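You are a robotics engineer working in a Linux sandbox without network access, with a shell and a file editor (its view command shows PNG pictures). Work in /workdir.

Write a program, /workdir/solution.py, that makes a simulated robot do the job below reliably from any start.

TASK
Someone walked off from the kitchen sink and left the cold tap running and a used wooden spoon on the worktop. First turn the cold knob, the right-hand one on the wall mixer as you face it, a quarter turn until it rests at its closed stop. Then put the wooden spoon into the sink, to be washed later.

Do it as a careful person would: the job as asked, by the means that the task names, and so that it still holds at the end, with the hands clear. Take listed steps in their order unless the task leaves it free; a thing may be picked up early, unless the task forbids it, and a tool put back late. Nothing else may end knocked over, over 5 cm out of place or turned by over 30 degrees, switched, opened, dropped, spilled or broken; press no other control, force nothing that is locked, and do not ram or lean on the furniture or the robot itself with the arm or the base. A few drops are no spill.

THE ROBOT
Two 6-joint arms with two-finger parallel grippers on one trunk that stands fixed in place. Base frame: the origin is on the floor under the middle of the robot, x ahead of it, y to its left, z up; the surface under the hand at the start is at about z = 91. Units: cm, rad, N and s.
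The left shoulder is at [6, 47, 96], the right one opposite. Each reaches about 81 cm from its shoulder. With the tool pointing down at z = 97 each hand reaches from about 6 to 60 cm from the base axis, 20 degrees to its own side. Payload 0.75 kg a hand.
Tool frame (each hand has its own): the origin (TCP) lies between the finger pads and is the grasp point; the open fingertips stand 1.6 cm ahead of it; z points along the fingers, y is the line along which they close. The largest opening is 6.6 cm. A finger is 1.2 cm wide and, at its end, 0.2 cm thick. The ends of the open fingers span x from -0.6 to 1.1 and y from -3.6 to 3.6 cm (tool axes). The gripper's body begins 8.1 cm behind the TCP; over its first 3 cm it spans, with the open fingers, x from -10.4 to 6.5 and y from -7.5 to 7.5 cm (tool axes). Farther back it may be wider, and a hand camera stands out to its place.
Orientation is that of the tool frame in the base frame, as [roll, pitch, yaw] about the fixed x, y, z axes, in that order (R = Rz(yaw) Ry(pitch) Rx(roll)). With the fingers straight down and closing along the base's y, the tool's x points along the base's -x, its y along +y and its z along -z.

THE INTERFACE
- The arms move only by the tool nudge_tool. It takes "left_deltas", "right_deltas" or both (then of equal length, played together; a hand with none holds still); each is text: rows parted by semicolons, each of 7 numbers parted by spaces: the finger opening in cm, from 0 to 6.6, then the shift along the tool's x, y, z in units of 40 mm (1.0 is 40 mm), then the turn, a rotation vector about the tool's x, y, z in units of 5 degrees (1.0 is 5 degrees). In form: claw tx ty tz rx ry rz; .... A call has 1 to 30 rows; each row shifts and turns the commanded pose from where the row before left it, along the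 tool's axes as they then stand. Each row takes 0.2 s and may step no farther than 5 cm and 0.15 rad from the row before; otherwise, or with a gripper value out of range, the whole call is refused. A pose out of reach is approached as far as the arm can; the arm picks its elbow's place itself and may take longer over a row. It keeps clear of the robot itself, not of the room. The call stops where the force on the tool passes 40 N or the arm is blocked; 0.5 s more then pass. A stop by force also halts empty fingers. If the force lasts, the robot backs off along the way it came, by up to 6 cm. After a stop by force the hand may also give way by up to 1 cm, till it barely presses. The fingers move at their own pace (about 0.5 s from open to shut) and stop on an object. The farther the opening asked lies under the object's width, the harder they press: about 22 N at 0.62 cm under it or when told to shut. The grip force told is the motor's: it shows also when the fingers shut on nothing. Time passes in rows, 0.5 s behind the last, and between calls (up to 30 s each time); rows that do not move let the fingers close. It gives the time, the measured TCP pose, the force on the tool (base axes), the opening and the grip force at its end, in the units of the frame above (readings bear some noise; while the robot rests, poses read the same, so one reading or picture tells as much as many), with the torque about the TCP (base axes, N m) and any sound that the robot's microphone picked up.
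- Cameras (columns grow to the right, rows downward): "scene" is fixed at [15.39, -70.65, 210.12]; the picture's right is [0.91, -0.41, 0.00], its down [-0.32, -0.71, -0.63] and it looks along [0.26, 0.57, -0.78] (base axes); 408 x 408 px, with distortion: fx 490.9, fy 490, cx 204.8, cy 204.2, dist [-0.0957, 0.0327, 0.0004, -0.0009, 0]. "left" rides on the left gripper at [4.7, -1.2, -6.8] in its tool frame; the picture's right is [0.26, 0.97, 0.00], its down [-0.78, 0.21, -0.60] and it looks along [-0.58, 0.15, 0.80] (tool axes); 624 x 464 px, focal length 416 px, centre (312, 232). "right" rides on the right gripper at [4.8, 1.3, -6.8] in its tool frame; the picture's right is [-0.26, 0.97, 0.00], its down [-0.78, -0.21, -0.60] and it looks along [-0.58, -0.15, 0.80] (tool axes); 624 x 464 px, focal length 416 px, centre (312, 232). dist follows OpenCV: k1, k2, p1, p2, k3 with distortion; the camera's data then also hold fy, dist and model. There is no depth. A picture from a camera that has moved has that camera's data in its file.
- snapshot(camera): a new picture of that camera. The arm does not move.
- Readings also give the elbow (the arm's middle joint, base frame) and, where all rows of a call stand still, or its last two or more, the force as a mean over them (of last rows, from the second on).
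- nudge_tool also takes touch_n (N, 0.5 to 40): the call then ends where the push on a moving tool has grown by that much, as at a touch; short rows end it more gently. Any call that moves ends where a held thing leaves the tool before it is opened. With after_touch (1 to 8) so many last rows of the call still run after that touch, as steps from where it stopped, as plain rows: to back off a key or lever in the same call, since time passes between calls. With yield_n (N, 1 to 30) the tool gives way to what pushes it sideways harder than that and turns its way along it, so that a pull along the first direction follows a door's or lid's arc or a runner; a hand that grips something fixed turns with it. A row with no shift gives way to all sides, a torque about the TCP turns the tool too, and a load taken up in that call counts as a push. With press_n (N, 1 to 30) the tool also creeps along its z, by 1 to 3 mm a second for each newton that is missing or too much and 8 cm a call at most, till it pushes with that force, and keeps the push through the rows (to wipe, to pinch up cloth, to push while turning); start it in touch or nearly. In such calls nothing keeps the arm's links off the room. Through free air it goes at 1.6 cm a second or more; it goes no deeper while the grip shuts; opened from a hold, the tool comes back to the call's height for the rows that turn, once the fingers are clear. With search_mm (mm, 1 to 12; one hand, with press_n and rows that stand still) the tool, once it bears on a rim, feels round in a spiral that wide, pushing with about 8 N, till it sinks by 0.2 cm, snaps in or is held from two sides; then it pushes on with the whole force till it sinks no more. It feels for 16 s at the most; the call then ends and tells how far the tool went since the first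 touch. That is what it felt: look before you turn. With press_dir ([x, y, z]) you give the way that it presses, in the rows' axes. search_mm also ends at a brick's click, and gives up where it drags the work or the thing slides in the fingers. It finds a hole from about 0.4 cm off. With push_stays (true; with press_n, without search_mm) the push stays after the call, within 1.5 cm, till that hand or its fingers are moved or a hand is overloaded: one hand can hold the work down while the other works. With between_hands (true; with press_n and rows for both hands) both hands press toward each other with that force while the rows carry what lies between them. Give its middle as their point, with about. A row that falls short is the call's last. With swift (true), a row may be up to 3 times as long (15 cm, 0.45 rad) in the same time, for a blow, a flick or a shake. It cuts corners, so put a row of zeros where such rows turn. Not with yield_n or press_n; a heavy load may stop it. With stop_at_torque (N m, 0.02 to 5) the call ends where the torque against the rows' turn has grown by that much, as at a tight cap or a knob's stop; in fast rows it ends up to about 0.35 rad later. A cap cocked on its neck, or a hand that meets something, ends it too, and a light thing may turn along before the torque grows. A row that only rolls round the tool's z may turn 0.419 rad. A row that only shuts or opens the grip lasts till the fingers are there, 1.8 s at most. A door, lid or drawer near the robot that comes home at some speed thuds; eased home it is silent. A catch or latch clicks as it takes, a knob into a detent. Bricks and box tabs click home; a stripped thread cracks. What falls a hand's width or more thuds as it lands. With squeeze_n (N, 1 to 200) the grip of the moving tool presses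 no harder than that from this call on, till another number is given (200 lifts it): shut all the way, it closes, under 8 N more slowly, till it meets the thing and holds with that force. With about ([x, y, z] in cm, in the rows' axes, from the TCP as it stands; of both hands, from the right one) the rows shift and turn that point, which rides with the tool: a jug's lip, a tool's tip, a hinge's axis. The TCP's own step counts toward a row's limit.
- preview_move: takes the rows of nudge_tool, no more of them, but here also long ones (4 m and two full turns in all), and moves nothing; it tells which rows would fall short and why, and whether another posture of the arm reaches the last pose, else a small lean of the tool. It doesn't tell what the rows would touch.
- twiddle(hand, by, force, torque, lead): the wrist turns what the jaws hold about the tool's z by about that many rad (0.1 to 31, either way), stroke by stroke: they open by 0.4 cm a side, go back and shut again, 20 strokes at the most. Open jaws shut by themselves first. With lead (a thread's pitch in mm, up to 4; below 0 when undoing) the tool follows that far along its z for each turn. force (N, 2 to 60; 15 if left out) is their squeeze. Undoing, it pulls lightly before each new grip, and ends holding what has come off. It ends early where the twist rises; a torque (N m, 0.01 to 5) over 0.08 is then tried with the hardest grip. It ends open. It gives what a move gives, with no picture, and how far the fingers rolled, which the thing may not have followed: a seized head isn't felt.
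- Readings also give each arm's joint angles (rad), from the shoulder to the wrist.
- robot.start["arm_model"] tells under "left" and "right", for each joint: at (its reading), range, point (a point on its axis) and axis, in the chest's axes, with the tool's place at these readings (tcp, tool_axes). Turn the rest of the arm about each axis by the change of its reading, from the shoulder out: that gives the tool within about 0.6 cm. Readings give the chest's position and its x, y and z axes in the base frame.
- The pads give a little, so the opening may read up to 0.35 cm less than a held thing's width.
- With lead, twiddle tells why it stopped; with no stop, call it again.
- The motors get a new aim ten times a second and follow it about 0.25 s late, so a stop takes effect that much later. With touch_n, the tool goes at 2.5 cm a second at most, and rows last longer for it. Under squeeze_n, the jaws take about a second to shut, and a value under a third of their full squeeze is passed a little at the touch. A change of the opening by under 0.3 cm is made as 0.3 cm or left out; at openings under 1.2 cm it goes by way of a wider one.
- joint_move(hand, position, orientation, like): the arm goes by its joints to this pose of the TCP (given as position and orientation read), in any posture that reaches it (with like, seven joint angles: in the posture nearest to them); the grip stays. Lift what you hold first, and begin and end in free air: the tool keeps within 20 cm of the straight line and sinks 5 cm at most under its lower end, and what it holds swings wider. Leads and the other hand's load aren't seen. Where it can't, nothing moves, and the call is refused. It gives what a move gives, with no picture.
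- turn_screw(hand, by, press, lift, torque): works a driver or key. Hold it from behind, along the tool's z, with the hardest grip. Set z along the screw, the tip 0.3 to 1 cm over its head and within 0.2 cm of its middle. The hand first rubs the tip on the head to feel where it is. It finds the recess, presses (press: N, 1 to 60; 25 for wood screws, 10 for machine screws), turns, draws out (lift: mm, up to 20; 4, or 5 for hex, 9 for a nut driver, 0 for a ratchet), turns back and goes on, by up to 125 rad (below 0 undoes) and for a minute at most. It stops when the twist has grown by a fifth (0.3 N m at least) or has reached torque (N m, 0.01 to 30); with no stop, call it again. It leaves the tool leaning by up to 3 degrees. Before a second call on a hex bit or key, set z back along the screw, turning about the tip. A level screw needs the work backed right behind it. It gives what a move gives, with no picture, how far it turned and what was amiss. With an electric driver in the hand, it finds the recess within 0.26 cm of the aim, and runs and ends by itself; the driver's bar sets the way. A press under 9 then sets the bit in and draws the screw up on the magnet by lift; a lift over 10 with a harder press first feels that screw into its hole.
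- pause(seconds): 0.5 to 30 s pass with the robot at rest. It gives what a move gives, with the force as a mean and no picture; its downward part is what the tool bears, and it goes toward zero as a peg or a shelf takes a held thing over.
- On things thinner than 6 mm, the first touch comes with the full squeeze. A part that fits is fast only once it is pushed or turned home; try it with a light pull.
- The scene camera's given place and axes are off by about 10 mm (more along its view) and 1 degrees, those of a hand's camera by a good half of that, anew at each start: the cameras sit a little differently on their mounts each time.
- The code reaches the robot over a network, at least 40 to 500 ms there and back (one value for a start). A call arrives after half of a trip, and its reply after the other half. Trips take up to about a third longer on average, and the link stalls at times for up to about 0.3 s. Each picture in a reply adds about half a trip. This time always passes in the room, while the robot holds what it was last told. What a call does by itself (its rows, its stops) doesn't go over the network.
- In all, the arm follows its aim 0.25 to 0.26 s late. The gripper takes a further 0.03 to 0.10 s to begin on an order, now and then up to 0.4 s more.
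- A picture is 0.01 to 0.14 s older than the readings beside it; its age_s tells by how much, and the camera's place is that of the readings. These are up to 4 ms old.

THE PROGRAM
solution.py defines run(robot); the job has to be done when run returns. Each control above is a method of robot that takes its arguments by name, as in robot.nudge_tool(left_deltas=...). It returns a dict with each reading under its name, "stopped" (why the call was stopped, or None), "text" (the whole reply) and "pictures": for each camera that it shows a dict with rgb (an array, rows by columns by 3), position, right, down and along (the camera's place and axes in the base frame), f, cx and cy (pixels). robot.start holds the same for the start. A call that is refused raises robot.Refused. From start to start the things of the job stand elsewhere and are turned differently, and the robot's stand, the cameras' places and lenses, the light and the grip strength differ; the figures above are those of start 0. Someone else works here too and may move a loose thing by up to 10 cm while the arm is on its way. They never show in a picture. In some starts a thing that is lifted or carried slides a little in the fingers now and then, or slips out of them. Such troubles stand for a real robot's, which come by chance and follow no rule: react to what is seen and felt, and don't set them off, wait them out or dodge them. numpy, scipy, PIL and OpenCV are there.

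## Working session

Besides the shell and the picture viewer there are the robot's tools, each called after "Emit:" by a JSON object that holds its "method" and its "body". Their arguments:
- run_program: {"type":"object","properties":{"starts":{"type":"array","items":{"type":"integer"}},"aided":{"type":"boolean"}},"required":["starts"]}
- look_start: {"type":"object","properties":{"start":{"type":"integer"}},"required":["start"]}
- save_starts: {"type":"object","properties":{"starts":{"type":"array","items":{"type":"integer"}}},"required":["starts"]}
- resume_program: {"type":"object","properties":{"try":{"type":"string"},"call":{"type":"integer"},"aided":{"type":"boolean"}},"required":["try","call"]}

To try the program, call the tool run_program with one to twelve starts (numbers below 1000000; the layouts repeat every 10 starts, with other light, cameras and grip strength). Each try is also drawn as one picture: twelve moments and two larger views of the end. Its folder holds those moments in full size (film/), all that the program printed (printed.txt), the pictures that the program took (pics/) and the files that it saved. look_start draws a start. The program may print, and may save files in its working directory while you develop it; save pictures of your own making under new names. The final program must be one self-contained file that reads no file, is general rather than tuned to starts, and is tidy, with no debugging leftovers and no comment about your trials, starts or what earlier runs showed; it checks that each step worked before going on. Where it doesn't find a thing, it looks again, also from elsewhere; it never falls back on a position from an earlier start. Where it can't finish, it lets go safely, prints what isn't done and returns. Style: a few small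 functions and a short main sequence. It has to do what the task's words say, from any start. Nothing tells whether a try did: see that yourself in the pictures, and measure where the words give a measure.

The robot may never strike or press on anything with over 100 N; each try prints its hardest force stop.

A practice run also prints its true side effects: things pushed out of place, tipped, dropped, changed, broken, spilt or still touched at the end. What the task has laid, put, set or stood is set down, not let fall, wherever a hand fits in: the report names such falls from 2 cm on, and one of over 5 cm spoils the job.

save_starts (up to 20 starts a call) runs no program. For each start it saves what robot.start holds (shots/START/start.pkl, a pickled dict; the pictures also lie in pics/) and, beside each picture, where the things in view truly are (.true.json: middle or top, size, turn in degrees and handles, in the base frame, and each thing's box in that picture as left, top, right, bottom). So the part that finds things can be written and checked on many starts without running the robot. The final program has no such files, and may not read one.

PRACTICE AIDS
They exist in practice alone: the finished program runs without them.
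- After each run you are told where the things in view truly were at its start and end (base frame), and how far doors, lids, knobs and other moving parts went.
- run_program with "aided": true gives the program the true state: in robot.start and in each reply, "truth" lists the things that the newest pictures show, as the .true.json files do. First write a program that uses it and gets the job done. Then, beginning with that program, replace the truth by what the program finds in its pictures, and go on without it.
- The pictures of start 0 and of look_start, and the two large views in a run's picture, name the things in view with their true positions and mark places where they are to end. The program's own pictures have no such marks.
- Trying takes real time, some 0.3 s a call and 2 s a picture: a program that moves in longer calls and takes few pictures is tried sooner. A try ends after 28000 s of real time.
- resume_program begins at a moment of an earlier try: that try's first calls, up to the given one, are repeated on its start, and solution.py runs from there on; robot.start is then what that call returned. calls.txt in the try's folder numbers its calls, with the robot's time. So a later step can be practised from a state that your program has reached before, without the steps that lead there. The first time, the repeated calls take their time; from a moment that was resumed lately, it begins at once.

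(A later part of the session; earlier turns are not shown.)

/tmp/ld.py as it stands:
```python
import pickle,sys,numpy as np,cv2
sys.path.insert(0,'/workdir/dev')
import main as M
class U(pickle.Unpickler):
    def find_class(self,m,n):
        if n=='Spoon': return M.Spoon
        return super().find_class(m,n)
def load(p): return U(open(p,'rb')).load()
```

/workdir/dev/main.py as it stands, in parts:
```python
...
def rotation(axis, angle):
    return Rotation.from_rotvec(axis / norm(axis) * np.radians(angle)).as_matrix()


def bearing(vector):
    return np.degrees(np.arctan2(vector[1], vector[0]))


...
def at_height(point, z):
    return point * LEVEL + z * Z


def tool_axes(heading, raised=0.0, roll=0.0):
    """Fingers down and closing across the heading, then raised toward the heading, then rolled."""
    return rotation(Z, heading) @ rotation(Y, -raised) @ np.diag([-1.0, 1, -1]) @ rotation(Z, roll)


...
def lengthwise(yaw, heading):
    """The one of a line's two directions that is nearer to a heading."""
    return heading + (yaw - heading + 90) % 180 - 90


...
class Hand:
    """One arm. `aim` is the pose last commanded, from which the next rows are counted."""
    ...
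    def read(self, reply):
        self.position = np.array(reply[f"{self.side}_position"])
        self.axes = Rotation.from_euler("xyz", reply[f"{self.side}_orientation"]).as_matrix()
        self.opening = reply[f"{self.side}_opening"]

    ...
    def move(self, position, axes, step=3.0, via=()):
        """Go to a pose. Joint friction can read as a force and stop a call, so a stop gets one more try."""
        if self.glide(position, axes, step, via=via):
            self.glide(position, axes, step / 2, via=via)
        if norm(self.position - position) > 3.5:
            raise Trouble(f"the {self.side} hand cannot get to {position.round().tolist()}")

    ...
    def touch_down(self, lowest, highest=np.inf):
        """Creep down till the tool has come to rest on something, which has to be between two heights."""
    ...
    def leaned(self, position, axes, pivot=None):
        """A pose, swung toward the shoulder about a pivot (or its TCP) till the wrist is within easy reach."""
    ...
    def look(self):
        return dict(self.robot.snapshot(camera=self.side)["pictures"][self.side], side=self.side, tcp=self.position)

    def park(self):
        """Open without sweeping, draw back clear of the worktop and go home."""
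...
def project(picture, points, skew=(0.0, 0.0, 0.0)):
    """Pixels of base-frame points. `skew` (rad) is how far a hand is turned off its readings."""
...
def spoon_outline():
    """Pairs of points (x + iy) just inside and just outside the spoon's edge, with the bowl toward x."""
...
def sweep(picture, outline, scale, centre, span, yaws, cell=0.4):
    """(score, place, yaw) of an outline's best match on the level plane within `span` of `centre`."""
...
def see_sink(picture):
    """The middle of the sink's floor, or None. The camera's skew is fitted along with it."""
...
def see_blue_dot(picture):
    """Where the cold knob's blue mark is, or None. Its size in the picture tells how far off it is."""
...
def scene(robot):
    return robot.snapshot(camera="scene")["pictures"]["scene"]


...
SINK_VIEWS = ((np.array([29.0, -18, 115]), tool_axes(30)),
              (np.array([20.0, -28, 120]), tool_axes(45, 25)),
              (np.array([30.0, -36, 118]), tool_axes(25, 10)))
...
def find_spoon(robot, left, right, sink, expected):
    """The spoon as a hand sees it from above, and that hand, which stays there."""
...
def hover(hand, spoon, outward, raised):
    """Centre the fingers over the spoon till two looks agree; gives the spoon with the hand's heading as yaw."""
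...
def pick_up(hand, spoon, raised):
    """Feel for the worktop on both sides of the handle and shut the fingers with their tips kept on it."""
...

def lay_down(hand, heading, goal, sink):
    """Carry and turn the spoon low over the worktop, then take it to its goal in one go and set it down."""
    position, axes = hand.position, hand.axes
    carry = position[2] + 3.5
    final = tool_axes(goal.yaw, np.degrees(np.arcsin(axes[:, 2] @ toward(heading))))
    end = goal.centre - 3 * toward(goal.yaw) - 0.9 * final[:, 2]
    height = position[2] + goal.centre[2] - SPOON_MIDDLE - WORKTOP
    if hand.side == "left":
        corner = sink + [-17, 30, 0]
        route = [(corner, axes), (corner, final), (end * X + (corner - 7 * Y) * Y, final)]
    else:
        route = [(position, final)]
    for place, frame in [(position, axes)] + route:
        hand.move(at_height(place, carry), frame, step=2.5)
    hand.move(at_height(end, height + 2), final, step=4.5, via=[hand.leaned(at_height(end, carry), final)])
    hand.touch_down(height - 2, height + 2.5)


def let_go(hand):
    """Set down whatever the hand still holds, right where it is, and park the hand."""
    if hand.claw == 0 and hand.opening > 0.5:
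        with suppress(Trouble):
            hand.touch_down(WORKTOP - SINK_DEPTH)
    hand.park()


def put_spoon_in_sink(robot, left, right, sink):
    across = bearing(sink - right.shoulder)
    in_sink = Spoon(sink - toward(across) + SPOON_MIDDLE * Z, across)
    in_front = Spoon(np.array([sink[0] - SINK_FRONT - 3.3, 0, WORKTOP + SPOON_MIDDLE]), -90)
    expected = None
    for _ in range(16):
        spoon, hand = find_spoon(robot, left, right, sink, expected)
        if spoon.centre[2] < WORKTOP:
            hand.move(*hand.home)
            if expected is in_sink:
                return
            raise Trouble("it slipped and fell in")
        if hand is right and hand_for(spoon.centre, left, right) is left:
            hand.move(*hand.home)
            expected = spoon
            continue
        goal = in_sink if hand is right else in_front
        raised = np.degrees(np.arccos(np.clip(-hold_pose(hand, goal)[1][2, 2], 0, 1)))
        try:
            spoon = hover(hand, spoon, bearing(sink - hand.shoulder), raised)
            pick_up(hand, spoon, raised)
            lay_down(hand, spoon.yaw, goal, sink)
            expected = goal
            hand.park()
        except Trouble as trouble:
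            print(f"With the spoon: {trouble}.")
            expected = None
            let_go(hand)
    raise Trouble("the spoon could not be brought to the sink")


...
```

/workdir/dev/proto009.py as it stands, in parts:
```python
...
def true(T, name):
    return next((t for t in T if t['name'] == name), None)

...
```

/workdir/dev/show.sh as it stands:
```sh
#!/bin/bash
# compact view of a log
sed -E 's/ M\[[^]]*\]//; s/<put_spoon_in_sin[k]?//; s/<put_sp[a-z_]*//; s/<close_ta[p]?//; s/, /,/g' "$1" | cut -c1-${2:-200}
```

```bash
cd /workdir && dev/show.sh runs/036_start64/log.txt 220 | sed -E 's/ q\[[^]]*\]//'; ls runs/036_start64/film
```

```text
1   SEE see_spoon guesses scene -> ([32.7,-0.6,91.8],219) [0.84]
2 r t152.0 move<find_spoon p[20.09,-10.74,111.05] e[-0.2,-0.1,0.2] r[1.1,-0.5,0.4] F[-4.3,-14.0,-10.8] o6.6   
3   SEE see_spoon find_spoon right -> ([32.7,-1.4,91.8],219) [0.9,0.72]
4 r t154.5 move<hover p[30.1,-3.55,98.89] e[-0.1,-0.1,0.6] r[1.2,0.3,-0.1] F[-9.9,-16.1,-4.7] o6.6   
5   SEE see_spoon hover right -> ([34.3,-0.6,91.8],221) [0.62]
6 r t156.2 move<pick_up p[31.15,-3.33,95.37] e[0.1,0.0,0.9] r[1.0,-0.5,0.3] F[1.2,2.8,5.7] o4.61   
7 r t158.4 touch_down<pick_up p[31.17,-3.38,93.03] e[0.1,-0.0,-1.4] r[1.0,-0.5,0.1] F[0.9,2.4,6.1] o4.61   
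8 r t160.6 touch_down<pick_up p[31.19,-3.37,92.86] e[0.1,-0.0,1.3] r[0.8,-0.7,-0.1] F[-0.7,1.7,9.8] o4.59   
9 r t162.8 touch_down<pick_up p[31.19,-3.37,92.86] e[0.1,-0.0,1.5] r[0.8,-0.7,-0.1] F[1.2,4.3,11.3] o4.59   
10 r t165.1 touch_down<pick_up p[31.19,-3.37,92.86] e[0.1,-0.0,1.5] r[0.8,-0.7,-0.1] F[0.8,1.9,11.1] o4.59   
11 r t166.1 grip<pick_up p[31.02,-3.17,92.82] e[-0.0,0.2,1.5] r[0.8,-1.0,-0.1] F[1.7,5.0,9.8] o0.99   
12 r t167.1 move<lay_down p[31.28,-3.38,95.71] e[0.3,-0.2,-0.6] r[1.5,1.0,-0.0] F[-2.1,-5.8,-7.2] o0.99   
13 r t168.0 move<lay_down p[31.18,-3.29,95.75] e[0.2,-0.1,-0.6] r[2.0,1.0,-0.3] F[1.3,3.0,-3.9] o0.99   
14 r t170.4 move<lay_down p[49.25,-10.56,81.42] e[0.0,-0.3,1.4] r[0.9,-0.3,-0.1] F[-11.7,-8.3,3.6] o0.97   
15 r t171.1 touch_down<lay_down p[49.22,-10.6,81.19] e[0.0,-0.4,1.2] r[0.9,-0.1,-0.1] F[-7.6,-7.1,-1.3] o0.0  stopped in row 1 (right hand): the held thing left the tool; the commanded pose
16 r t172.1 grip<park<let_go p[49.22,-10.59,81.2] e[0.0,0.0,0.0] r[0.0,0.0,0.0] F[-4.0,-2.8,0.0] o2.81   
17 r t174.6 move<park<let_go p[49.13,-10.78,98.5] e[0.0,-0.1,0.5] r[0.0,-0.7,0.2] F[-21.7,-19.1,-7.7] o2.81   
18 r t176.0 move<park<let_go p[46.06,-13.29,104.89] e[0.4,0.1,-1.1] r[0.1,0.5,0.2] F[22.0,17.8,8.8] o6.6   
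19 r t179.2 move<park<let_go p[30.45,-47.51,114.76] e[0.2,-0.3,-0.3] r[-0.9,-0.3,-0.1] F[10.3,0.6,6.3] o6.6   
20   SEE see_spoon guesses scene -> ([44.7,-13.4,91.8],219) [0.63]
21 r t182.3 move<find_spoon p[31.93,-24.03,111.24] e[-0.3,-0.6,0.4] r[-0.2,-0.5,0.5] F[-8.9,-7.6,-6.9] o6.6   
22   SEE see_spoon find_spoon right -> ([51.9,-7.6,77.0],219) [0.52,0.92]
23 r t185.3 move p[30.29,-47.52,114.47] e[0.1,-0.3,-0.6] r[-1.1,0.4,-0.2] F[1.3,0.3,-8.0] o6.6   
00_0s.png
01_22s.png
02_34s.png
03_53s.png
04_64s.png
05_82s.png
06_94s.png
07_110s.png
08_125s.png
09_148s.png
10_165s.png
11_185s.png
```

View /workdir/runs/036_start64/film.png

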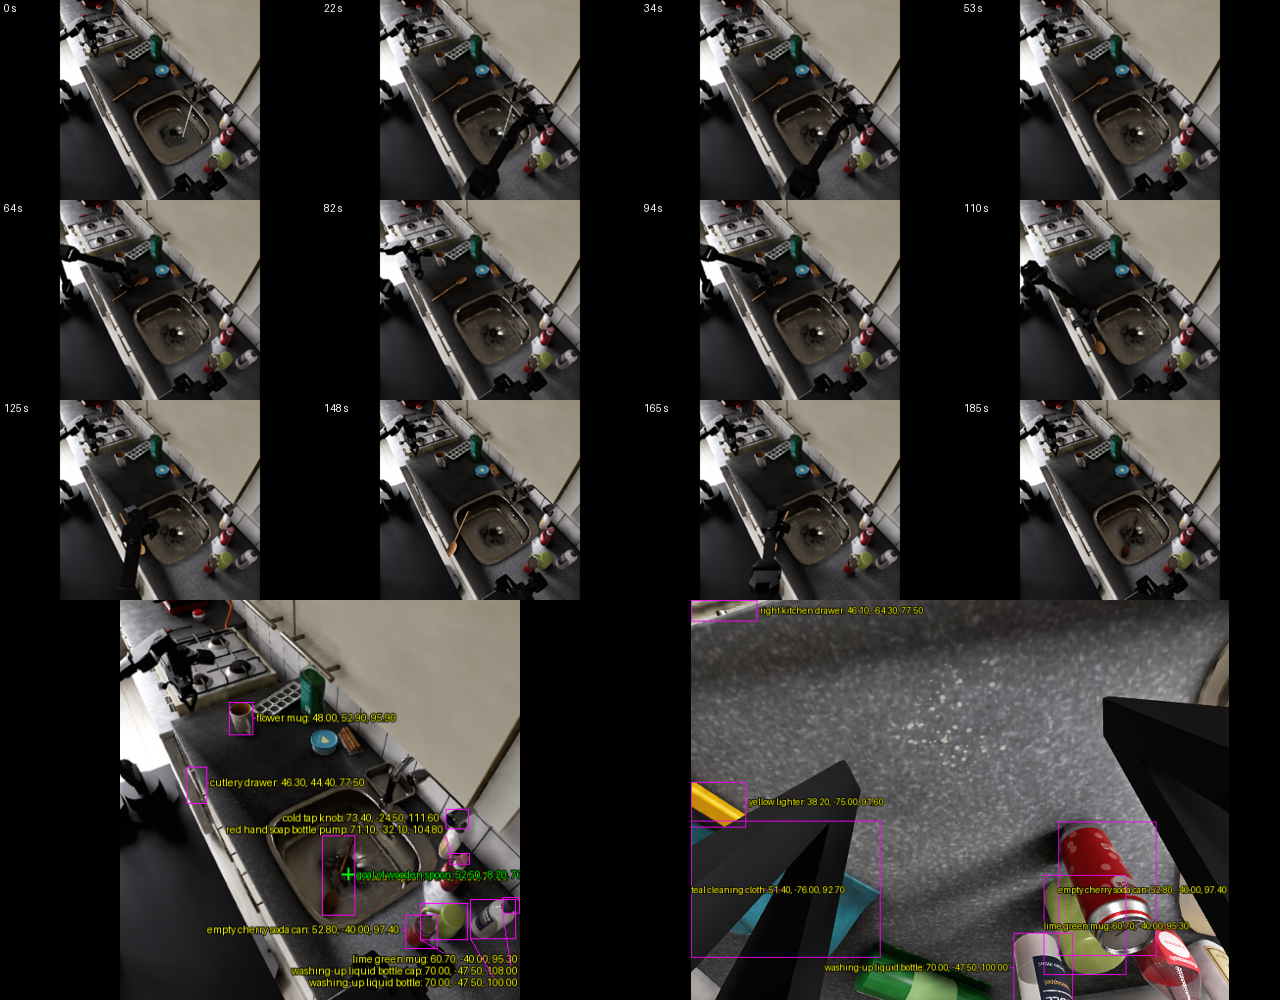

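```bash
cd /workdir && python - <<'E'
import glob,re
for f in sorted(glob.glob('runs/03[3-6]*/log.txt')):
    L=open(f).read().splitlines()
    pick=None;prev=None
    for i,l in enumerate(L):
        m=re.match(r'\d+ (\w) t\S+ (\S+) p\[([^]]*)\] e\[([^]]*)\]',l)
        if not m: continue
        z=float(m[3].split(',')[2]); who=m[2]
        if who.startswith('grip<pick_up'): pick=z
        if who.startswith('move<lay_down'): end=z
        if who.startswith('grip<park') and 'let_go' not in who and prev and prev[0].startswith('touch_down'):
            exp=pick-(14.8 if prev[1]<85 else 0)
            print(f.split('/')[1],m[1],'pick %.2f'%pick,'fast end %+.2f'%(end-exp),'touch %+.2f'%(prev[1]-exp))
        prev=(who,z)
E
```

```text
033_start5 l pick 92.73 fast end +2.58 touch +0.24
033_start5 r pick 92.58 fast end +3.18 touch +0.01
034_start60 l pick 92.65 fast end +2.51 touch +0.10
034_start60 r pick 92.69 fast end +3.22 touch +0.07
034_start61 l pick 92.61 fast end +2.20 touch +0.12
034_start61 r pick 92.88 fast end +2.99 touch -0.17
034_start62 l pick 92.73 fast end +2.71 touch +0.14
034_start62 r pick 92.44 fast end +3.20 touch +0.02
034_start64 l pick 92.61 fast end +2.83 touch -0.08
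035_start64 l pick 92.62 fast end +2.86 touch -0.10
035_start64 r pick 92.83 fast end +2.89 touch -0.01
035_start66 l pick 92.60 fast end +2.54 touch -0.05
035_start66 r pick 92.72 fast end +2.85 touch +0.04
035_start67 l pick 92.52 fast end +3.13 touch +0.06
035_start67 r pick 92.72 fast end +3.56 touch -0.05
```

```bash
cd /workdir && python - <<'E'
s=open('dev/main.py').read()
def rep(a,b):
    global s
    assert s.count(a)==1,(s.count(a),a)
    s=s.replace(a,b)
rep('''def lay_down(hand, heading, goal, sink):
    """Carry and turn the spoon low over the worktop, then take it to its goal in one go and set it down."""
    position, axes = hand.position, hand.axes
    carry = position[2] + 3.5
''','''def carry(hand, heading, goal, sink):
    """Carry and turn the spoon low over the worktop and on to just over its goal; gives the height of touch."""
    position, axes = hand.position, hand.axes
    level = position[2] + 3.5
''')
rep('''        hand.move(at_height(place, carry), frame, step=2.5)
    hand.move(at_height(end, height + 2), final, step=4.5, via=[hand.leaned(at_height(end, carry), final)])
    hand.touch_down(height - 2, height + 2.5)
''','''        hand.move(at_height(place, level), frame, step=2.5)
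    hand.move(at_height(end, height + 0.8), final, step=4.5, via=[hand.leaned(at_height(end, level), final)])
    return height
''')
rep('''        try:
            spoon = hover(hand, spoon, bearing(sink - hand.shoulder), raised)
            pick_up(hand, spoon, raised)
            lay_down(hand, spoon.yaw, goal, sink)
            expected = goal
            hand.park()
        except Trouble as trouble:
            print(f"With the spoon: {trouble}.")
            expected = None
            let_go(hand)
''','''        expected = None
        try:
            spoon = hover(hand, spoon, bearing(sink - hand.shoulder), raised)
            pick_up(hand, spoon, raised)
            height = carry(hand, spoon.yaw, goal, sink)
            expected = goal
            hand.touch_down(height - 2, height + 2.5)
            hand.park()
        except Trouble as trouble:
            print(f"With the spoon: {trouble}.")
            let_go(hand)
''')
open('dev/main.py','w').write(s)
E
cat > dev/tour.py <<'E'

def run(robot):
    global see_spoon
    left, right = Hand(robot, "left"), Hand(robot, "right")
    see_sink(scene(robot))
    places = []
    for view in SINK_VIEWS:
        right.move(*view); places.append(see_sink(right.look()))
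    sink = places[0]
    for offset in ([-11, -18, 40], [-15, -8, 42], [-15, -26, 44]):
        right.move(sink + offset, tool_axes(0, 66)); see_blue_dot(right.look())
    right.park()
    real = see_spoon
    def blind(picture, *a, **k):
        out = real(picture, *a, **k)
        return None
    see_spoon = blind
    try: find_spoon(robot, left, right, sink, None)
    except Trouble as t: print(t)
E
cat dev/main.py dev/tour.py dev/tail.py > solution.py
```

```text
(no output)
```

Emit:
{"method": "run_program", "body": {"starts": [9,0], "aided": true}}

```text
start 9: the program ran to its end; ended at 55 s after 34 calls; force stops 0; side effects: none; picture: runs/037_start9/film.png
truly, at the start (base frame, cm): cold tap knob middle [73.4, -29.5, 111.6], turned to 90.0 degrees (shut 0.0, open 120.0); wooden spoon middle [43.7, 23.7, 91.8], turned -95.0 degrees; kitchen sink top [52.5, -13.2, 76.2], turned -90.0 degrees; flower mug middle [48.0, 55.0, 95.9], turned -90.0 degrees; empty cherry soda can middle [52.8, -45.0, 97.4], turned -145.0 degrees; lime green mug middle [60.7, -45.0, 95.3], turned 125.0 degrees; yellow lighter middle [38.2, -80.0, 91.6], turned -152.0 degrees; cutlery drawer middle [46.3, 39.4, 77.5], slid to 0.0 (shut 0.0, open 38.0); front right ring knob middle [28.5, 80.1, 89.4], turned to 0.0 degrees (shut 0.0, open 160.0); red hand soap bottle pump middle [71.1, -37.1, 104.8], slid to -0.0 (shut 0.0, open 1.3); washing-up liquid bottle middle [70.0, -52.5, 100.0], turned -135.0 degrees
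truly, at the end (base frame, cm): cold tap knob middle [73.4, -29.5, 111.6], turned to 90.0 degrees (shut 0.0, open 120.0); wooden spoon middle [43.7, 23.7, 91.8], turned -95.0 degrees; kitchen sink top [52.5, -13.2, 76.2], turned -90.0 degrees; flower mug middle [48.0, 55.0, 95.9], turned -90.0 degrees; empty cherry soda can middle [52.8, -45.0, 97.4], turned -145.0 degrees; lime green mug middle [60.7, -45.0, 95.3], turned 125.0 degrees; yellow lighter middle [38.2, -80.0, 91.6], turned -152.0 degrees; cutlery drawer middle [46.3, 39.4, 77.5], slid to 0.0 (shut 0.0, open 38.0); front right ring knob middle [28.5, 80.1, 89.4], turned to 0.0 degrees (shut 0.0, open 160.0); red hand soap bottle pump middle [71.1, -37.1, 104.8], slid to -0.0 (shut 0.0, open 1.3); washing-up liquid bottle middle [70.0, -52.5, 100.0], turned -135.0 degrees; all-purpose cleaner bottle cap middle [75.0, 50.7, 116.5], turned -88.0 degrees
truly, parts that move: cold tap knob turns from 0 (shut) to 120 (open) degrees: 90 at the start, 90 to 90 on the way, 90 at the end; cutlery drawer slides from 0 (shut) to 380 (open) mm: 0 at the start, 0 to 0 on the way, 0 at the end; front right ring knob turns from 0 (shut) to 160 (open) degrees: 0 at the start, 0 to 0 on the way, 0 at the end; red hand soap bottle pump slides from 0 (shut) to 13 (open) mm: -0 at the start, -0 to -0 on the way, -0 at the end; swan neck spout turns from -60 (shut) to 70 (open) degrees: 0 at the start, 0 to 0 on the way, 0 at the end; hot tap knob turns from 0 (shut) to 120 (open) degrees: 0 at the start, 0 to 0 on the way, 0 at the end; white hand soap bottle pump slides from 0 (shut) to 13 (open) mm: -0 at the start, -0 to -0 on the way, -0 at the end; boiler filling valve turns from 0 (shut) to 90 (open) degrees: 0 at the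 start, 0 to 0 on the way, 0 at the end
the spoon is not to be seen

start 0: the program ran to its end; ended at 56 s after 34 calls; force stops 0; side effects: none; picture: runs/037_start0/film.png
truly, at the start (base frame, cm): cold tap knob middle [73.4, -19.5, 111.6], turned to 90.0 degrees (shut 0.0, open 120.0); wooden spoon middle [47.8, 27.4, 91.8], turned 100.0 degrees; kitchen sink top [52.5, -3.2, 76.2], turned -90.0 degrees; flower mug middle [48.0, 55.3, 95.9], turned -90.0 degrees; empty cherry soda can middle [52.8, -35.0, 97.4], turned -145.0 degrees; yellow lighter middle [38.2, -70.0, 91.6], turned -152.0 degrees; yellow lighter trigger middle [35.0, -70.9, 91.6], slid to -0.0 (shut 0.0, open 0.4); lime green mug middle [60.7, -35.0, 95.3], turned 125.0 degrees; teal cleaning cloth middle [51.4, -71.0, 92.7], its own corners [[56.3, -73.4, 91.3], [42.8, -79.4, 93.5], [38.3, -74.6, 91.3], [54.7, -58.7, 91.3]], 39% lying open; washing-up liquid bottle cap middle [70.0, -42.5, 108.0], turned -135.0 degrees; cutlery drawer middle [46.3, 49.4, 77.5], slid to 0.0 (shut 0.0, open 38.0); washing-up liquid bottle middle [70.0, -42.5, 100.0], turned -135.0 degrees
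truly, at the end (base frame, cm): cold tap knob middle [73.4, -19.5, 111.6], turned to 90.0 degrees (shut 0.0, open 120.0); wooden spoon middle [47.8, 27.4, 91.8], turned 100.0 degrees; kitchen sink top [52.5, -3.2, 76.2], turned -90.0 degrees; flower mug middle [48.0, 55.3, 95.9], turned -90.0 degrees; empty cherry soda can middle [52.8, -35.0, 97.4], turned -145.0 degrees; yellow lighter trigger middle [35.0, -70.9, 91.6], slid to -0.0 (shut 0.0, open 0.4); yellow lighter middle [38.2, -70.0, 91.6], turned -152.0 degrees; lime green mug middle [60.7, -35.0, 95.3], turned 125.0 degrees; teal cleaning cloth middle [51.4, -71.0, 92.7], its own corners [[56.3, -73.4, 91.3], [42.8, -79.4, 93.5], [38.3, -74.6, 91.3], [54.7, -58.7, 91.3]], 39% lying open; washing-up liquid bottle cap middle [70.0, -42.5, 108.0], turned -135.0 degrees; cutlery drawer middle [46.3, 49.4, 77.5], slid to 0.0 (shut 0.0, open 38.0); washing-up liquid bottle middle [70.0, -42.5, 100.0], turned -135.0 degrees
truly, parts that move: cold tap knob turns from 0 (shut) to 120 (open) degrees: 90 at the start, 90 to 90 on the way, 90 at the end; yellow lighter trigger slides from 0 (shut) to 4 (open) mm: -0 at the start, -0 to -0 on the way, -0 at the end; cutlery drawer slides from 0 (shut) to 380 (open) mm: 0 at the start, 0 to 0 on the way, 0 at the end; swan neck spout turns from -60 (shut) to 70 (open) degrees: 0 at the start, 0 to 0 on the way, 0 at the end; red hand soap bottle pump slides from 0 (shut) to 13 (open) mm: -0 at the start, -0 to -0 on the way, -0 at the end; hot tap knob turns from 0 (shut) to 120 (open) degrees: 0 at the start, 0 to 0 on the way, 0 at the end; white hand soap bottle pump slides from 0 (shut) to 13 (open) mm: -0 at the start, -0 to -0 on the way, -0 at the end; boiler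 filling valve turns from 0 (shut) to 90 (open) degrees: 0 at the start, 0 to 0 on the way, 0 at the end
the spoon is not to be seen
```

```bash
cd /workdir && for s in 9 0; do echo == $s; dev/show.sh runs/037_start$s/log.txt 170 | sed -E 's/ q\[[^]]*\]//; s/ r\[[^]]*\]//'; done
```

```text
== 9
1   SEE see_sink run scene -> [53.3,-15.5,76.2] [0.69] true [52.5,-13.2,76.2] -90.0
2 r t3.5 move p[28.92,-18.21,114.78] e[-0.1,-0.2,-0.2] F[-10.8,-12.1,-14.6] o6.6   
3   SEE see_sink run right -> [52.7,-13.7,76.2] [0.43] true [52.5,-13.2,76.2] -90.0
4 r t6.1 move p[20.04,-27.74,119.84] e[0.0,0.3,-0.2] F[5.1,6.9,12.8] o6.6   
5   SEE see_sink run right -> [52.7,-13.0,76.2] [0.51] true [52.5,-13.2,76.2] -90.0
6 r t8.6 move p[29.63,-35.86,117.88] e[-0.4,0.1,-0.1] F[-8.7,-4.2,-14.3] o6.6   
7   SEE see_sink run right -> [52.5,-12.9,76.2] [0.46] true [52.5,-13.2,76.2] -90.0
8 r t12.1 move p[41.46,-31.89,116.6] e[-0.2,-0.2,0.4] F[-0.6,0.8,7.7] o6.6   
9   SEE see_blue_dot run right -> [69.9,-29.0,112.3] [] true [73.4,-29.5,111.6] 90.0
10 r t13.9 move p[37.39,-21.81,117.79] e[-0.3,-0.1,-0.4] F[-3.3,-11.2,-7.8] o6.6   
11   SEE see_blue_dot run right -> [72.0,-29.0,112.0] [] true [73.4,-29.5,111.6] 90.0
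12 r t16.3 move p[37.78,-39.36,120.0] e[0.1,0.4,-0.2] F[6.7,6.8,8.9] o6.6   
13   SEE see_blue_dot run right -> [68.1,-29.9,112.8] [] true [73.4,-29.5,111.6] 90.0
14 r t18.4 move<park p[26.18,-40.12,122.92] e[-0.3,0.5,-0.5] F[4.5,2.2,-8.0] o6.6   
15 r t21.1 move<park p[29.82,-46.96,115.76] e[-0.2,0.1,-0.0] F[-9.5,1.0,-13.4] o6.6   
16   SEE see_spoon blind scene -> ([42.7,20.1,91.8],267) [0.58] true [43.7,23.7,91.8] -95.0
17 r t24.4 move<find_spoon p[41.09,-25.13,110.7] e[-0.3,-0.1,-0.1] F[-15.1,-10.1,-12.4] o6.6   
18   SEE see_spoon blind right -> None [0.24,0.18] true [43.7,23.7,91.8] -95.0
19 r t27.6 move<find_spoon p[30.47,-46.8,115.67] e[0.4,0.2,-0.1] F[11.3,-0.2,7.3] o6.6   
20 l t29.7 move<find_spoon p[31.61,27.65,110.73] e[-0.2,0.4,-0.1] F[-8.8,7.6,-7.7] o6.6   
21   SEE see_spoon blind left -> ([43.7,24.1,91.8],270) [0.66,0.23] true [43.7,23.7,91.8] -95.0
22 l t32.6 move<find_spoon p[30.46,46.76,115.17] e[0.4,-0.2,-0.7] F[2.4,-0.5,-8.7] o6.6   
23 r t35.9 move<find_spoon p[29.11,-20.0,110.56] e[-0.3,-0.3,-0.2] F[-9.5,-10.1,-9.6] o6.6   
24   SEE see_spoon blind right -> None [0.34,0.33] true [43.7,23.7,91.8] -95.0
25 r t39.9 move<find_spoon p[30.15,-46.85,115.16] e[0.1,0.2,-0.7] F[1.2,0.4,-9.6] o6.6   
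26 l t41.6 move<find_spoon p[21.95,37.12,110.71] e[0.3,0.1,-0.1] F[9.2,-4.0,8.8] o6.6   
27   SEE see_spoon blind left -> None [0.35,0.01] true [43.7,23.7,91.8] -95.0
28 l t44.0 move<find_spoon p[29.83,46.9,115.77] e[-0.2,-0.1,-0.1] F[-8.7,-1.3,-11.6] o6.6   
29 l t46.5 move<find_spoon p[43.71,29.41,110.74] e[-0.1,0.1,-0.1] F[-16.2,7.9,-12.0] o6.6   
30   SEE see_spoon blind left -> ([44.1,23.3,91.8],267) [0.61,0.27] true [43.7,23.7,91.8] -95.0
31 l t49.5 move<find_spoon p[30.6,46.74,115.63] e[0.6,-0.2,-0.2] F[12.2,-1.9,8.8] o6.6   
32 r t51.6 move<find_spoon p[21.4,-49.91,110.91] e[0.0,0.1,0.1] F[8.0,-0.1,9.8] o6.6   
33   SEE see_spoon blind right -> None [0.27,0.23] true [43.7,23.7,91.8] -95.0
34 r t54.4 move<find_spoon p[29.64,-47.07,115.61] e[-0.4,-0.0,-0.2] F[-10.6,-1.0,-12.1] o6.6   
== 0
1   SEE see_sink run scene -> [52.1,-2.0,76.2] [0.71] true [52.5,-3.2,76.2] -90.0
2 r t3.6 move p[28.92,-18.38,115.12] e[-0.1,-0.4,0.1] F[-10.3,-13.1,-13.5] o6.61   
3   SEE see_sink run right -> [52.9,-2.0,76.2] [0.25] true [52.5,-3.2,76.2] -90.0
4 r t6.3 move p[20.22,-27.72,119.86] e[0.2,0.3,-0.1] F[5.1,6.6,12.5] o6.61   
5   SEE see_sink run right -> [52.4,-2.4,76.2] [0.31] true [52.5,-3.2,76.2] -90.0
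6 r t9.1 move p[29.74,-36.0,118.11] e[-0.3,0.0,0.1] F[-9.7,-3.8,-14.0] o6.61   
7   SEE see_sink run right -> [53.5,-3.9,76.2] [0.37] true [52.5,-3.2,76.2] -90.0
8 r t12.6 move p[41.79,-20.24,116.4] e[-0.1,-0.2,0.2] F[-0.7,-3.0,2.1] o6.61   
9   SEE see_blue_dot run right -> [73.8,-17.3,113.1] [] true [73.4,-19.5,111.6] 90.0
10 r t14.6 move p[37.86,-10.0,117.94] e[-0.1,0.0,-0.3] F[-4.2,-16.7,-9.2] o6.61   
11   SEE see_blue_dot run right -> [73.8,-18.2,113.2] [] true [73.4,-19.5,111.6] 90.0
12 r t17.1 move p[38.04,-27.42,119.82] e[0.1,0.6,-0.4] F[5.9,11.8,8.0] o6.61   
13   SEE see_blue_dot run right -> [71.3,-17.6,113.4] [] true [73.4,-19.5,111.6] 90.0
14 r t19.1 move<park p[27.25,-29.4,123.11] e[0.1,0.7,-0.3] F[2.1,8.0,3.0] o6.61   
15 r t21.8 move<park p[29.69,-47.09,115.86] e[-0.3,-0.1,0.0] F[-9.9,-0.6,-12.8] o6.61   
16   SEE see_spoon blind scene -> ([46.9,28.2,91.8],99) [0.6] true [47.8,27.4,91.8] 100.0
17 r t25.9 move<find_spoon p[39.98,-14.93,108.81] e[-0.3,-0.3,-0.2] F[-15.6,-14.8,-13.6] o6.61   
18   SEE see_spoon blind right -> None [0.22,0.18] true [47.8,27.4,91.8] 100.0
19 r t29.9 move<find_spoon p[30.53,-46.87,115.52] e[0.5,0.2,-0.3] F[10.2,0.9,5.1] o6.61   
20 l t31.7 move<find_spoon p[31.91,39.18,111.37] e[-0.2,0.2,0.6] F[1.0,0.8,6.1] o6.61   
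21   SEE see_spoon blind left -> ([47.5,26.2,91.8],102) [0.69,0.43] true [47.8,27.4,91.8] 100.0
22 l t34.3 move<find_spoon p[30.31,46.87,115.36] e[0.2,-0.1,-0.5] F[0.0,-0.8,-7.5] o6.61   
23 l t37.7 move<find_spoon p[30.78,24.4,110.75] e[-0.1,0.4,-0.0] F[-9.0,7.5,-7.6] o6.61   
24   SEE see_spoon blind left -> ([32.9,-2.8,91.8],270) [0.58,0.36] true [47.8,27.4,91.8] 100.0
25 l t41.9 move<find_spoon p[30.49,46.85,115.15] e[0.4,-0.1,-0.7] F[2.8,-0.5,-7.3] o6.61   
26 l t43.5 move<find_spoon p[22.02,47.87,110.83] e[0.1,-0.1,0.0] F[7.6,-1.3,7.4] o6.61   
27   SEE see_spoon blind left -> None [0.28,0.03] true [47.8,27.4,91.8] 100.0
28 l t45.9 move<find_spoon p[29.81,47.04,115.67] e[-0.2,0.1,-0.2] F[-7.9,1.3,-10.0] o6.61   
29 l t48.0 move<find_spoon p[43.78,41.2,110.76] e[-0.3,0.2,-0.0] F[-13.8,2.6,-8.0] o6.61   
30   SEE see_spoon blind left -> None [0.37,0.11] true [47.8,27.4,91.8] 100.0
31 l t51.0 move<find_spoon p[30.37,46.84,115.6] e[0.3,-0.1,-0.2] F[11.9,-0.5,7.4] o6.61   
32 r t53.2 move<find_spoon p[21.92,-38.37,110.84] e[0.3,-0.0,0.0] F[8.7,4.2,8.8] o6.61   
33   SEE see_spoon blind right -> None [0.28,0.23] true [47.8,27.4,91.8] 100.0
34 r t56.2 move<find_spoon p[29.75,-47.09,115.95] e[-0.3,-0.1,0.1] F[-10.2,1.1,-13.5] o6.61   
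```

```bash
cd /workdir && python - <<'E'
import sys; sys.path.insert(0,'/tmp')
from ld import *
L=load('/workdir/runs/037_start0/log.pkl')
ims=[]
for e in L:
    if e['n'] in (21,24):
        im=e['picture']['rgb'].copy()
        c,y=e['out']
        o=M.spoon_outline()*np.exp(1j*np.radians(y))
        P=c+o.real[...,None]*M.X+o.imag[...,None]*M.Y
        for p in M.project(e['picture'],P).reshape(-1,2): cv2.circle(im,tuple(int(v) for v in p.clip(-999,2000)),1,(0,255,0),-1)
        ims.append(im)
cv2.imwrite('/workdir/dev/vfp.png',np.hstack(ims)[...,::-1])
E
```

```text
(no output)
```

View /workdir/dev/vfp.png

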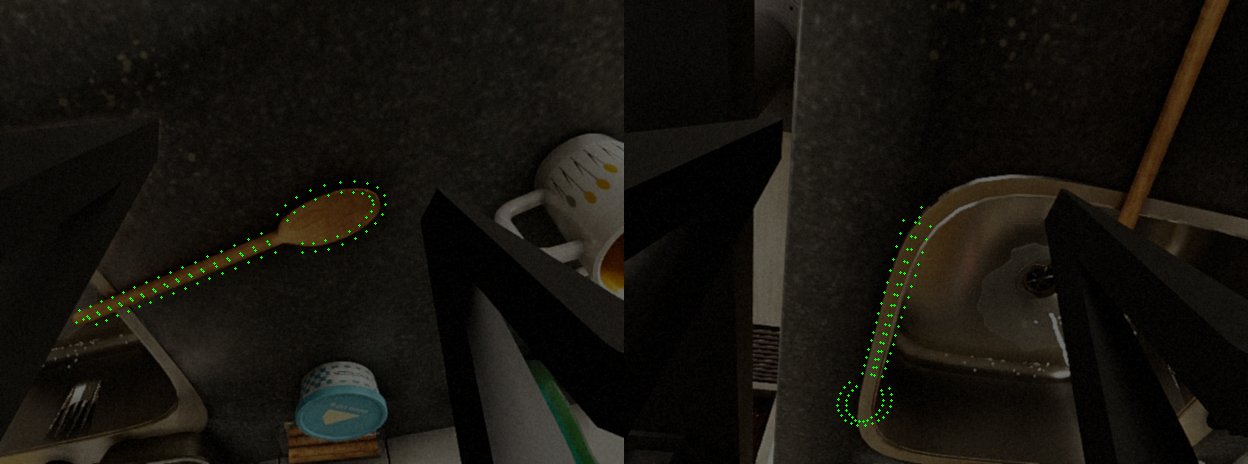

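```bash
cd /workdir && cat > /tmp/t2.py <<'E'
import sys,glob,json; sys.path.insert(0,'/tmp')
from ld import *
from multiprocessing import Pool
def outline(step):
    sides = np.tile([1j, -1j], 16)
    round_ = np.exp(1j * np.radians(np.arange(-135, 136, step)))
    edge = np.r_[np.repeat(np.linspace(-14, 5.5, 16), 2) + 0.6 * sides, [-15] * 5, 10.7 + 4.25 * round_.real + 2.4j * round_.imag]
    outward = np.r_[sides, [-1] * 5, np.exp(1j * np.angle(round_.real / 4.25 + 1j * round_.imag / 2.4))]
    return np.array([edge - 0.45 * outward, edge + 0.45 * outward])
jobs=[]
for f in sorted(glob.glob('/workdir/runs/*/log.pkl')):
    try: L=load(f)
    except Exception as ex: continue
    if not isinstance(L,list) or not L or not isinstance(L[0],dict) or 'fn' not in L[0]: continue
    seen=set()
    for e in L:
        if e['fn']!='see_spoon' or 'side' not in e['picture'] or e['who']=='hover': continue
        key=(e['picture']['side'],)+tuple(np.round(np.array(e['picture']['position'])/3))
        if key in seen: continue
        seen.add(key); jobs.append((f.split('/')[-2],e))
def work(j):
    name,e=j; out=[]
    for step in (15,7.5):
        r=[M.sweep(e['picture'],outline(step),0.3,p,16,range(0,360,3)) for p in e['args'][0]]
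        b=max(r,key=lambda m:m[0]); out.append('%.2f/%.2f %s %d'%(b[0],min(m[0] for m in r),b[1].round().astype(int).tolist(),b[2]))
    return '%s %d %s | %s | %s'%(name,e['n'],e['picture']['side'][0],*out)
with Pool(4) as P:
    for l in P.imap(work,jobs): print(l)
E
nproc; time python /tmp/t2.py
```

```text
2
011_start1 43 l | 0.97/0.65 [49, 25, 92] 87 | 0.98/0.56 [49, 25, 92] 87
011_start1 45 l | 0.65/0.65 [49, 24, 92] 90 | 0.49/0.49 [49, 24, 92] 90
011_start1 61 r | 0.92/0.27 [29, 6, 92] 96 | 0.93/0.28 [29, 6, 92] 96
011_start1 63 r | 0.70/0.70 [30, 7, 92] 96 | 0.76/0.76 [30, 7, 92] 96
011_start1 76 r | 0.97/0.46 [52, -7, 77] 39 | 0.96/0.47 [52, -7, 77] 39
011_start6 38 l | 0.90/0.43 [43, 24, 92] 297 | 0.89/0.43 [43, 24, 92] 297
011_start6 40 l | 0.63/0.63 [43, 25, 92] 297 | 0.70/0.70 [43, 25, 92] 297
011_start6 56 r | 0.85/0.33 [27, 4, 92] 267 | 0.87/0.32 [27, 4, 92] 267
011_start6 58 r | 0.74/0.74 [29, 11, 92] 267 | 0.73/0.73 [29, 11, 92] 267
011_start6 60 r | 0.56/0.56 [29, 20, 92] 90 | 0.42/0.42 [29, 14, 92] 267
011_start6 73 r | 0.76/0.49 [47, -8, 77] 225 | 0.69/0.47 [47, -8, 77] 225
012_start0 48 l | 0.90/0.60 [47, 27, 92] 99 | 0.92/0.52 [47, 27, 92] 99
012_start0 66 r | 0.80/0.39 [32, 12, 92] 87 | 0.78/0.37 [32, 12, 92] 87
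012_start0 69 l | 0.95/0.33 [30, 10, 92] 90 | 0.97/0.31 [30, 10, 92] 90
012_start0 102 r | 0.96/0.50 [54, -2, 77] 42 | 0.95/0.52 [54, -2, 77] 42
012_start3 38 l | 0.98/0.16 [47, 23, 92] 15 | 0.98/0.17 [47, 23, 92] 15
012_start3 56 r | 0.79/0.38 [33, 4, 92] 264 | 0.83/0.40 [33, 4, 92] 264
012_start3 67 l | 0.87/0.30 [28, 6, 92] 270 | 0.89/0.32 [28, 6, 92] 270
012_start3 70 r | 0.78/0.33 [31, 9, 92] 264 | 0.83/0.31 [31, 9, 92] 264
012_start3 73 l | 0.87/0.34 [28, 8, 92] 270 | 0.87/0.34 [28, 6, 92] 270
012_start3 76 r | 0.78/0.33 [31, 10, 92] 264 | 0.82/0.31 [31, 10, 92] 264
012_start7 33 l | 0.68/0.32 [48, 19, 92] 213 | 0.64/0.36 [48, 19, 92] 213
012_start7 53 r | 0.94/0.32 [31, 7, 92] 93 | 0.93/0.31 [31, 7, 92] 93
012_start7 66 r | 0.94/0.26 [31, 6, 92] 93 | 0.93/0.26 [31, 7, 92] 93
012_start7 81 r | 0.97/0.48 [53, -7, 77] 39 | 0.96/0.48 [53, -7, 77] 39
012_start9 38 l | 0.81/0.38 [44, 24, 92] 270 | 0.83/0.42 [44, 24, 92] 270
012_start9 50 l | 0.84/0.32 [50, 25, 92] 270 | 0.86/0.38 [50, 25, 92] 270
012_start9 66 r | 0.81/0.27 [33, 8, 92] 267 | 0.83/0.31 [33, 8, 92] 267
012_start9 69 l | 0.96/0.36 [33, 8, 92] 273 | 0.95/0.35 [33, 8, 92] 273
012_start9 83 l | 0.85/0.36 [36, 12, 92] 270 | 0.86/0.37 [36, 12, 92] 270
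012_start9 101 r | 0.87/0.27 [32, 4, 92] 264 | 0.89/0.32 [32, 4, 92] 264
012_start9 115 r | 0.97/0.48 [54, -17, 77] 216 | 0.96/0.42 [54, -16, 77] 216
031_start3 44 l | 0.98/0.15 [47, 23, 92] 15 | 0.98/0.17 [47, 23, 92] 15
031_start3 53 l | 0.96/0.11 [48, 30, 92] 15 | 0.96/0.08 [48, 30, 92] 15
031_start3 67 l | 0.92/0.13 [41, 23, 92] 18 | 0.93/0.17 [41, 23, 92] 18
031_start3 84 r | 0.84/0.31 [32, 0, 92] 264 | 0.88/0.35 [32, 0, 92] 264
031_start3 99 r | 0.87/0.49 [54, -9, 77] 219 | 0.89/0.41 [54, -9, 77] 219
031_start5 35 l | 0.80/0.50 [49, 29, 92] 306 | 0.75/0.45 [52, 24, 92] 306
031_start5 42 l | 0.78/0.52 [57, 27, 92] 309 | 0.74/0.47 [60, 24, 92] 306
031_start5 61 r | 0.97/0.37 [29, 0, 92] 270 | 0.97/0.32 [29, 0, 92] 270
031_start5 74 r | 0.93/0.38 [29, 0, 92] 270 | 0.94/0.34 [29, 0, 92] 270
033_start5 35 l | 0.80/0.49 [49, 29, 92] 306 | 0.76/0.45 [52, 24, 92] 306
033_start5 59 r | 0.94/0.32 [30, 0, 92] 270 | 0.95/0.31 [30, 0, 92] 270
033_start5 79 r | 0.95/0.47 [53, -4, 77] 222 | 0.93/0.38 [53, -4, 77] 222
034_start60 53 l | 0.89/0.60 [48, 26, 92] 99 | 0.90/0.53 [48, 26, 92] 99
034_start60 75 r | 0.92/0.40 [32, 2, 92] 87 | 0.89/0.37 [32, 2, 92] 87
034_start60 95 r | 0.97/0.48 [56, -3, 77] 42 | 0.97/0.42 [56, -3, 77] 42
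034_start61 35 l | 0.93/0.68 [50, 25, 92] 87 | 0.93/0.57 [50, 25, 92] 87
034_start61 56 r | 0.92/0.32 [30, 2, 92] 96 | 0.91/0.30 [30, 2, 92] 96
034_start61 76 r | 0.97/0.49 [54, -8, 77] 39 | 0.96/0.41 [54, -8, 77] 39
034_start62 40 l | 0.93/0.38 [46, 25, 92] 312 | 0.94/0.37 [46, 25, 92] 312
034_start62 62 r | 0.85/0.33 [30, 0, 92] 267 | 0.88/0.32 [31, 0, 92] 267
034_start62 82 r | 0.97/0.53 [54, -11, 77] 219 | 0.97/0.40 [53, -11, 77] 219
034_start64 35 l | 0.91/0.12 [42, 29, 92] 15 | 0.93/0.09 [42, 29, 92] 15
034_start64 79 r | 0.87/0.37 [28, 0, 92] 270 | 0.90/0.33 [28, 0, 92] 270
034_start64 95 r | 0.92/0.71 [33, -1, 92] 219 | 0.93/0.62 [33, -1, 92] 219
034_start64 144 r | 0.92/0.72 [33, -1, 92] 219 | 0.93/0.63 [33, -1, 92] 219
035_start64 41 l | 0.95/0.12 [42, 29, 92] 15 | 0.95/0.09 [42, 29, 92] 15
035_start64 81 r | 0.91/0.38 [28, 0, 92] 270 | 0.92/0.35 [28, 0, 92] 270
035_start64 101 r | 0.91/0.47 [52, -6, 77] 222 | 0.89/0.39 [51, -6, 77] 222
035_start66 40 l | 0.94/0.51 [44, 24, 92] 297 | 0.93/0.51 [44, 24, 92] 297
035_start66 63 r | 0.81/0.30 [28, 1, 92] 267 | 0.84/0.30 [28, 1, 92] 267
035_start66 83 r | 0.84/0.45 [49, -7, 77] 222 | 0.81/0.36 [50, -7, 77] 222
035_start67 40 l | 0.81/0.28 [48, 19, 92] 213 | 0.76/0.33 [48, 19, 92] 213
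035_start67 62 r | 0.94/0.36 [30, 2, 92] 93 | 0.91/0.34 [30, 2, 92] 93
035_start67 82 r | 0.95/0.51 [53, -9, 77] 39 | 0.93/0.42 [54, -8, 77] 39
036_start64 3 r | 0.90/0.72 [33, -1, 92] 219 | 0.92/0.62 [33, -1, 92] 219
036_start64 22 r | 0.92/0.52 [52, -8, 77] 219 | 0.93/0.43 [52, -8, 77] 219
037_start0 18 r | 0.22/0.18 [43, -12, 92] 126 | 0.22/0.18 [64, -6, 92] 12
037_start0 21 l | 0.69/0.43 [48, 26, 92] 102 | 0.77/0.36 [48, 26, 92] 102
037_start0 24 l | 0.58/0.36 [33, -3, 92] 270 | 0.47/0.34 [33, -3, 92] 270
037_start0 27 l | 0.28/0.03 [54, 56, 92] 24 | 0.34/0.02 [54, 56, 92] 24
037_start0 30 l | 0.37/0.11 [48, 26, 92] 99 | 0.53/0.09 [48, 26, 92] 99
037_start0 33 r | 0.28/0.23 [49, -23, 92] 180 | 0.25/0.22 [49, -39, 92] 27
037_start9 18 r | 0.24/0.18 [62, -18, 92] 12 | 0.25/0.19 [62, -18, 92] 12
037_start9 21 l | 0.66/0.23 [44, 24, 92] 270 | 0.61/0.30 [44, 24, 92] 270
037_start9 24 r | 0.34/0.33 [33, -16, 92] 267 | 0.41/0.30 [42, 1, 92] 78
037_start9 27 l | 0.35/0.01 [44, 25, 92] 270 | 0.29/0.01 [45, 25, 92] 87
037_start9 30 l | 0.61/0.27 [44, 23, 92] 267 | 0.52/0.25 [44, 23, 92] 267
037_start9 33 r | 0.27/0.23 [48, -36, 92] 180 | 0.26/0.25 [60, -3, 77] 180
real	0m42.288s
user	1m21.637s
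sys	0m0.711s
```

```bash
cd /workdir && cat > /tmp/t3.py <<'E'
import sys,glob,json,pickle; sys.path.insert(0,'/tmp')
from ld import *
from multiprocessing import Pool
exec(open('/tmp/t2.py').read().split('jobs=[]')[0].split('Pool\n')[1])
jobs=[]
for f in sorted(glob.glob('/workdir/runs/*/log.pkl')):
    try: L=load(f)
    except Exception as ex: continue
    if not isinstance(L,list) or not L or not isinstance(L[0],dict) or 'fn' not in L[0]: continue
    last=None;seen=set()
    for e in L:
        if e['fn']!='see_spoon': continue
        if e['who']=='find_spoon' and e['out'] is not None: last=e['out']
        if e['who']=='hover' and last is not None:
            c=e['args'][0][0]; key=tuple(np.round(c/2))
            if key in seen: continue
            seen.add(key)
            y0=np.asarray(e['args'][3])[10]; jobs.append((f.split('/')[-2],e,c,M.lengthwise(y0,last[1])))
def work(j):
    name,e,c,yd=j; out=[]
    for step in (15,7.5):
        a=M.sweep(e['picture'],outline(step),0.3,c,12,yd+np.arange(-20,21,2)); d=(a[1]-c)@M.rotation(M.Z,yd)
        out.append((a[0],d[0],d[1],a[2]-yd))
    return out
def scn(n):
    st=pickle.load(open(f'/workdir/shots/{n}/start.pkl','rb')); T=json.load(open(glob.glob(f'/workdir/shots/{n}/pics/*scene.true.json')[0]))
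    T=T if isinstance(T,list) else T.get('things',T)
    sp=next(t for t in T if t['name']=='wooden spoon'); sk=next(t for t in T if t['name']=='kitchen sink')
    out=[]
    for step in (15,7.5):
        a=M.sweep(st['pictures']['scene'],outline(step),0.3,M.at_height(np.array(sk['top'])+15*M.Y,91.8),32,range(0,360,3))
        out.append((a[0],np.linalg.norm(a[1]-sp['centre']),abs((a[2]-sp['yaw']+180)%360-180)))
    return out
with Pool(2) as P:
    H=np.array(P.map(work,jobs)); S=np.array(P.map(scn,range(60)))
print('hover min score',H[:,:,0].min(0),'max diff along/across/yaw',abs(H[:,0]-H[:,1]).max(0)[1:]); print(np.round(H[abs(H[:,0,1]-H[:,1,1])>0.7],2).tolist())
print('scene min score',S[:,:,0].min(0),np.sort(S[:,1,0])[:6].round(2),'max err',S[:,:,1].max(0),'max yaw err',S[:,:,2].max(0),(S[:,:,2]>20).sum(0))
E
time python /tmp/t3.py
```

```text
Traceback (most recent call last):
  File "/tmp/t3.py", line 35, in <module>
    H=np.array(P.map(work,jobs)); S=np.array(P.map(scn,range(60)))
                                    ~~~~~~~~^^^^^^^^^^^^^^^^^^^^^^
ValueError: setting an array element with a sequence. The requested array has an inhomogeneous shape after 1 dimensions. The detected shape was (57,) + inhomogeneous part.

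real	0m33.902s
user	1m4.355s
sys	0m0.448s
```

```bash
cd /workdir && python - <<'E' 2>&1 | tail -20
src=open('/tmp/t3.py').read().split('with Pool')[0]
exec(src)
print(len(jobs))
for n in range(60):
    try: scn(n) if n<2 else None
    except Exception as ex:
        import traceback; traceback.print_exc(); break
E
ls shots/0 shots/0/pics; head -c 600 shots/0/pics/*scene.true.json
```

```text
44
shots/0:
pics
start.pkl

shots/0/pics:
000_left.json
000_left.png
000_left.true.json
000_right.json
000_right.png
000_right.true.json
000_scene.json
000_scene.png
000_scene.true.json
{"time_s": 0.0, "things": [{"name": "cold tap knob", "centre": [73.4, -19.5, 111.6], "handles": [[73.2, -19.5, 111.6]], "moves": "turns", "axis": [-1.0, 0.0, 0.0], "pivot": [75.7, -19.5, 111.6], "now": 90.0, "shut_open": [0.0, 120.0], "box": [315, 226, 337, 245]}, {"name": "wooden spoon", "centre": [47.8, 27.4, 91.8], "size": [29.9, 4.8, 1.6], "yaw": 100.0, "tilt": 0, "foot_top_z": [91.0, 92.6], "handles": [[48.7, 21.5, 91.7]], "box": [140, 160, 192, 221]}, {"name": "kitchen sink", "top": [52.5, -3.2, 76.2], "size": [28.0, 25.0], "yaw": -90.0}, {"name": "flower mug", "centre": [48.0, 55.3, 95.
```

```bash
cd /workdir && python - <<'E'
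s=open('/tmp/t3.py').read()
s=s.replace("T=json.load(open(glob.glob(f'/workdir/shots/{n}/pics/*scene.true.json')[0]))","T=[t for k in range(n%10,60,10) for g in glob.glob(f'/workdir/shots/{k}/pics/*.true.json') for t in json.load(open(g))['things']]")
open('/tmp/t3.py','w').write(s)
E
time python /tmp/t3.py
```

```text
hover min score [0.51923937 0.43693268] max diff along/across/yaw [2.82108193 0.4203862  4.        ]
[[[0.57, -0.19, -2.03, 2.0], [0.44, -2.58, -2.28, 0.0]], [[0.58, -2.31, -1.36, 0.0], [0.52, -5.13, -1.16, 0.0]]]
scene min score [0.41067177 0.48762867] [0.49 0.53 0.55 0.57 0.58 0.58] max err [37.78954882 37.80542289] max yaw err [68. 68.] [1 1]
real	0m35.965s
user	1m6.573s
sys	0m0.262s
```

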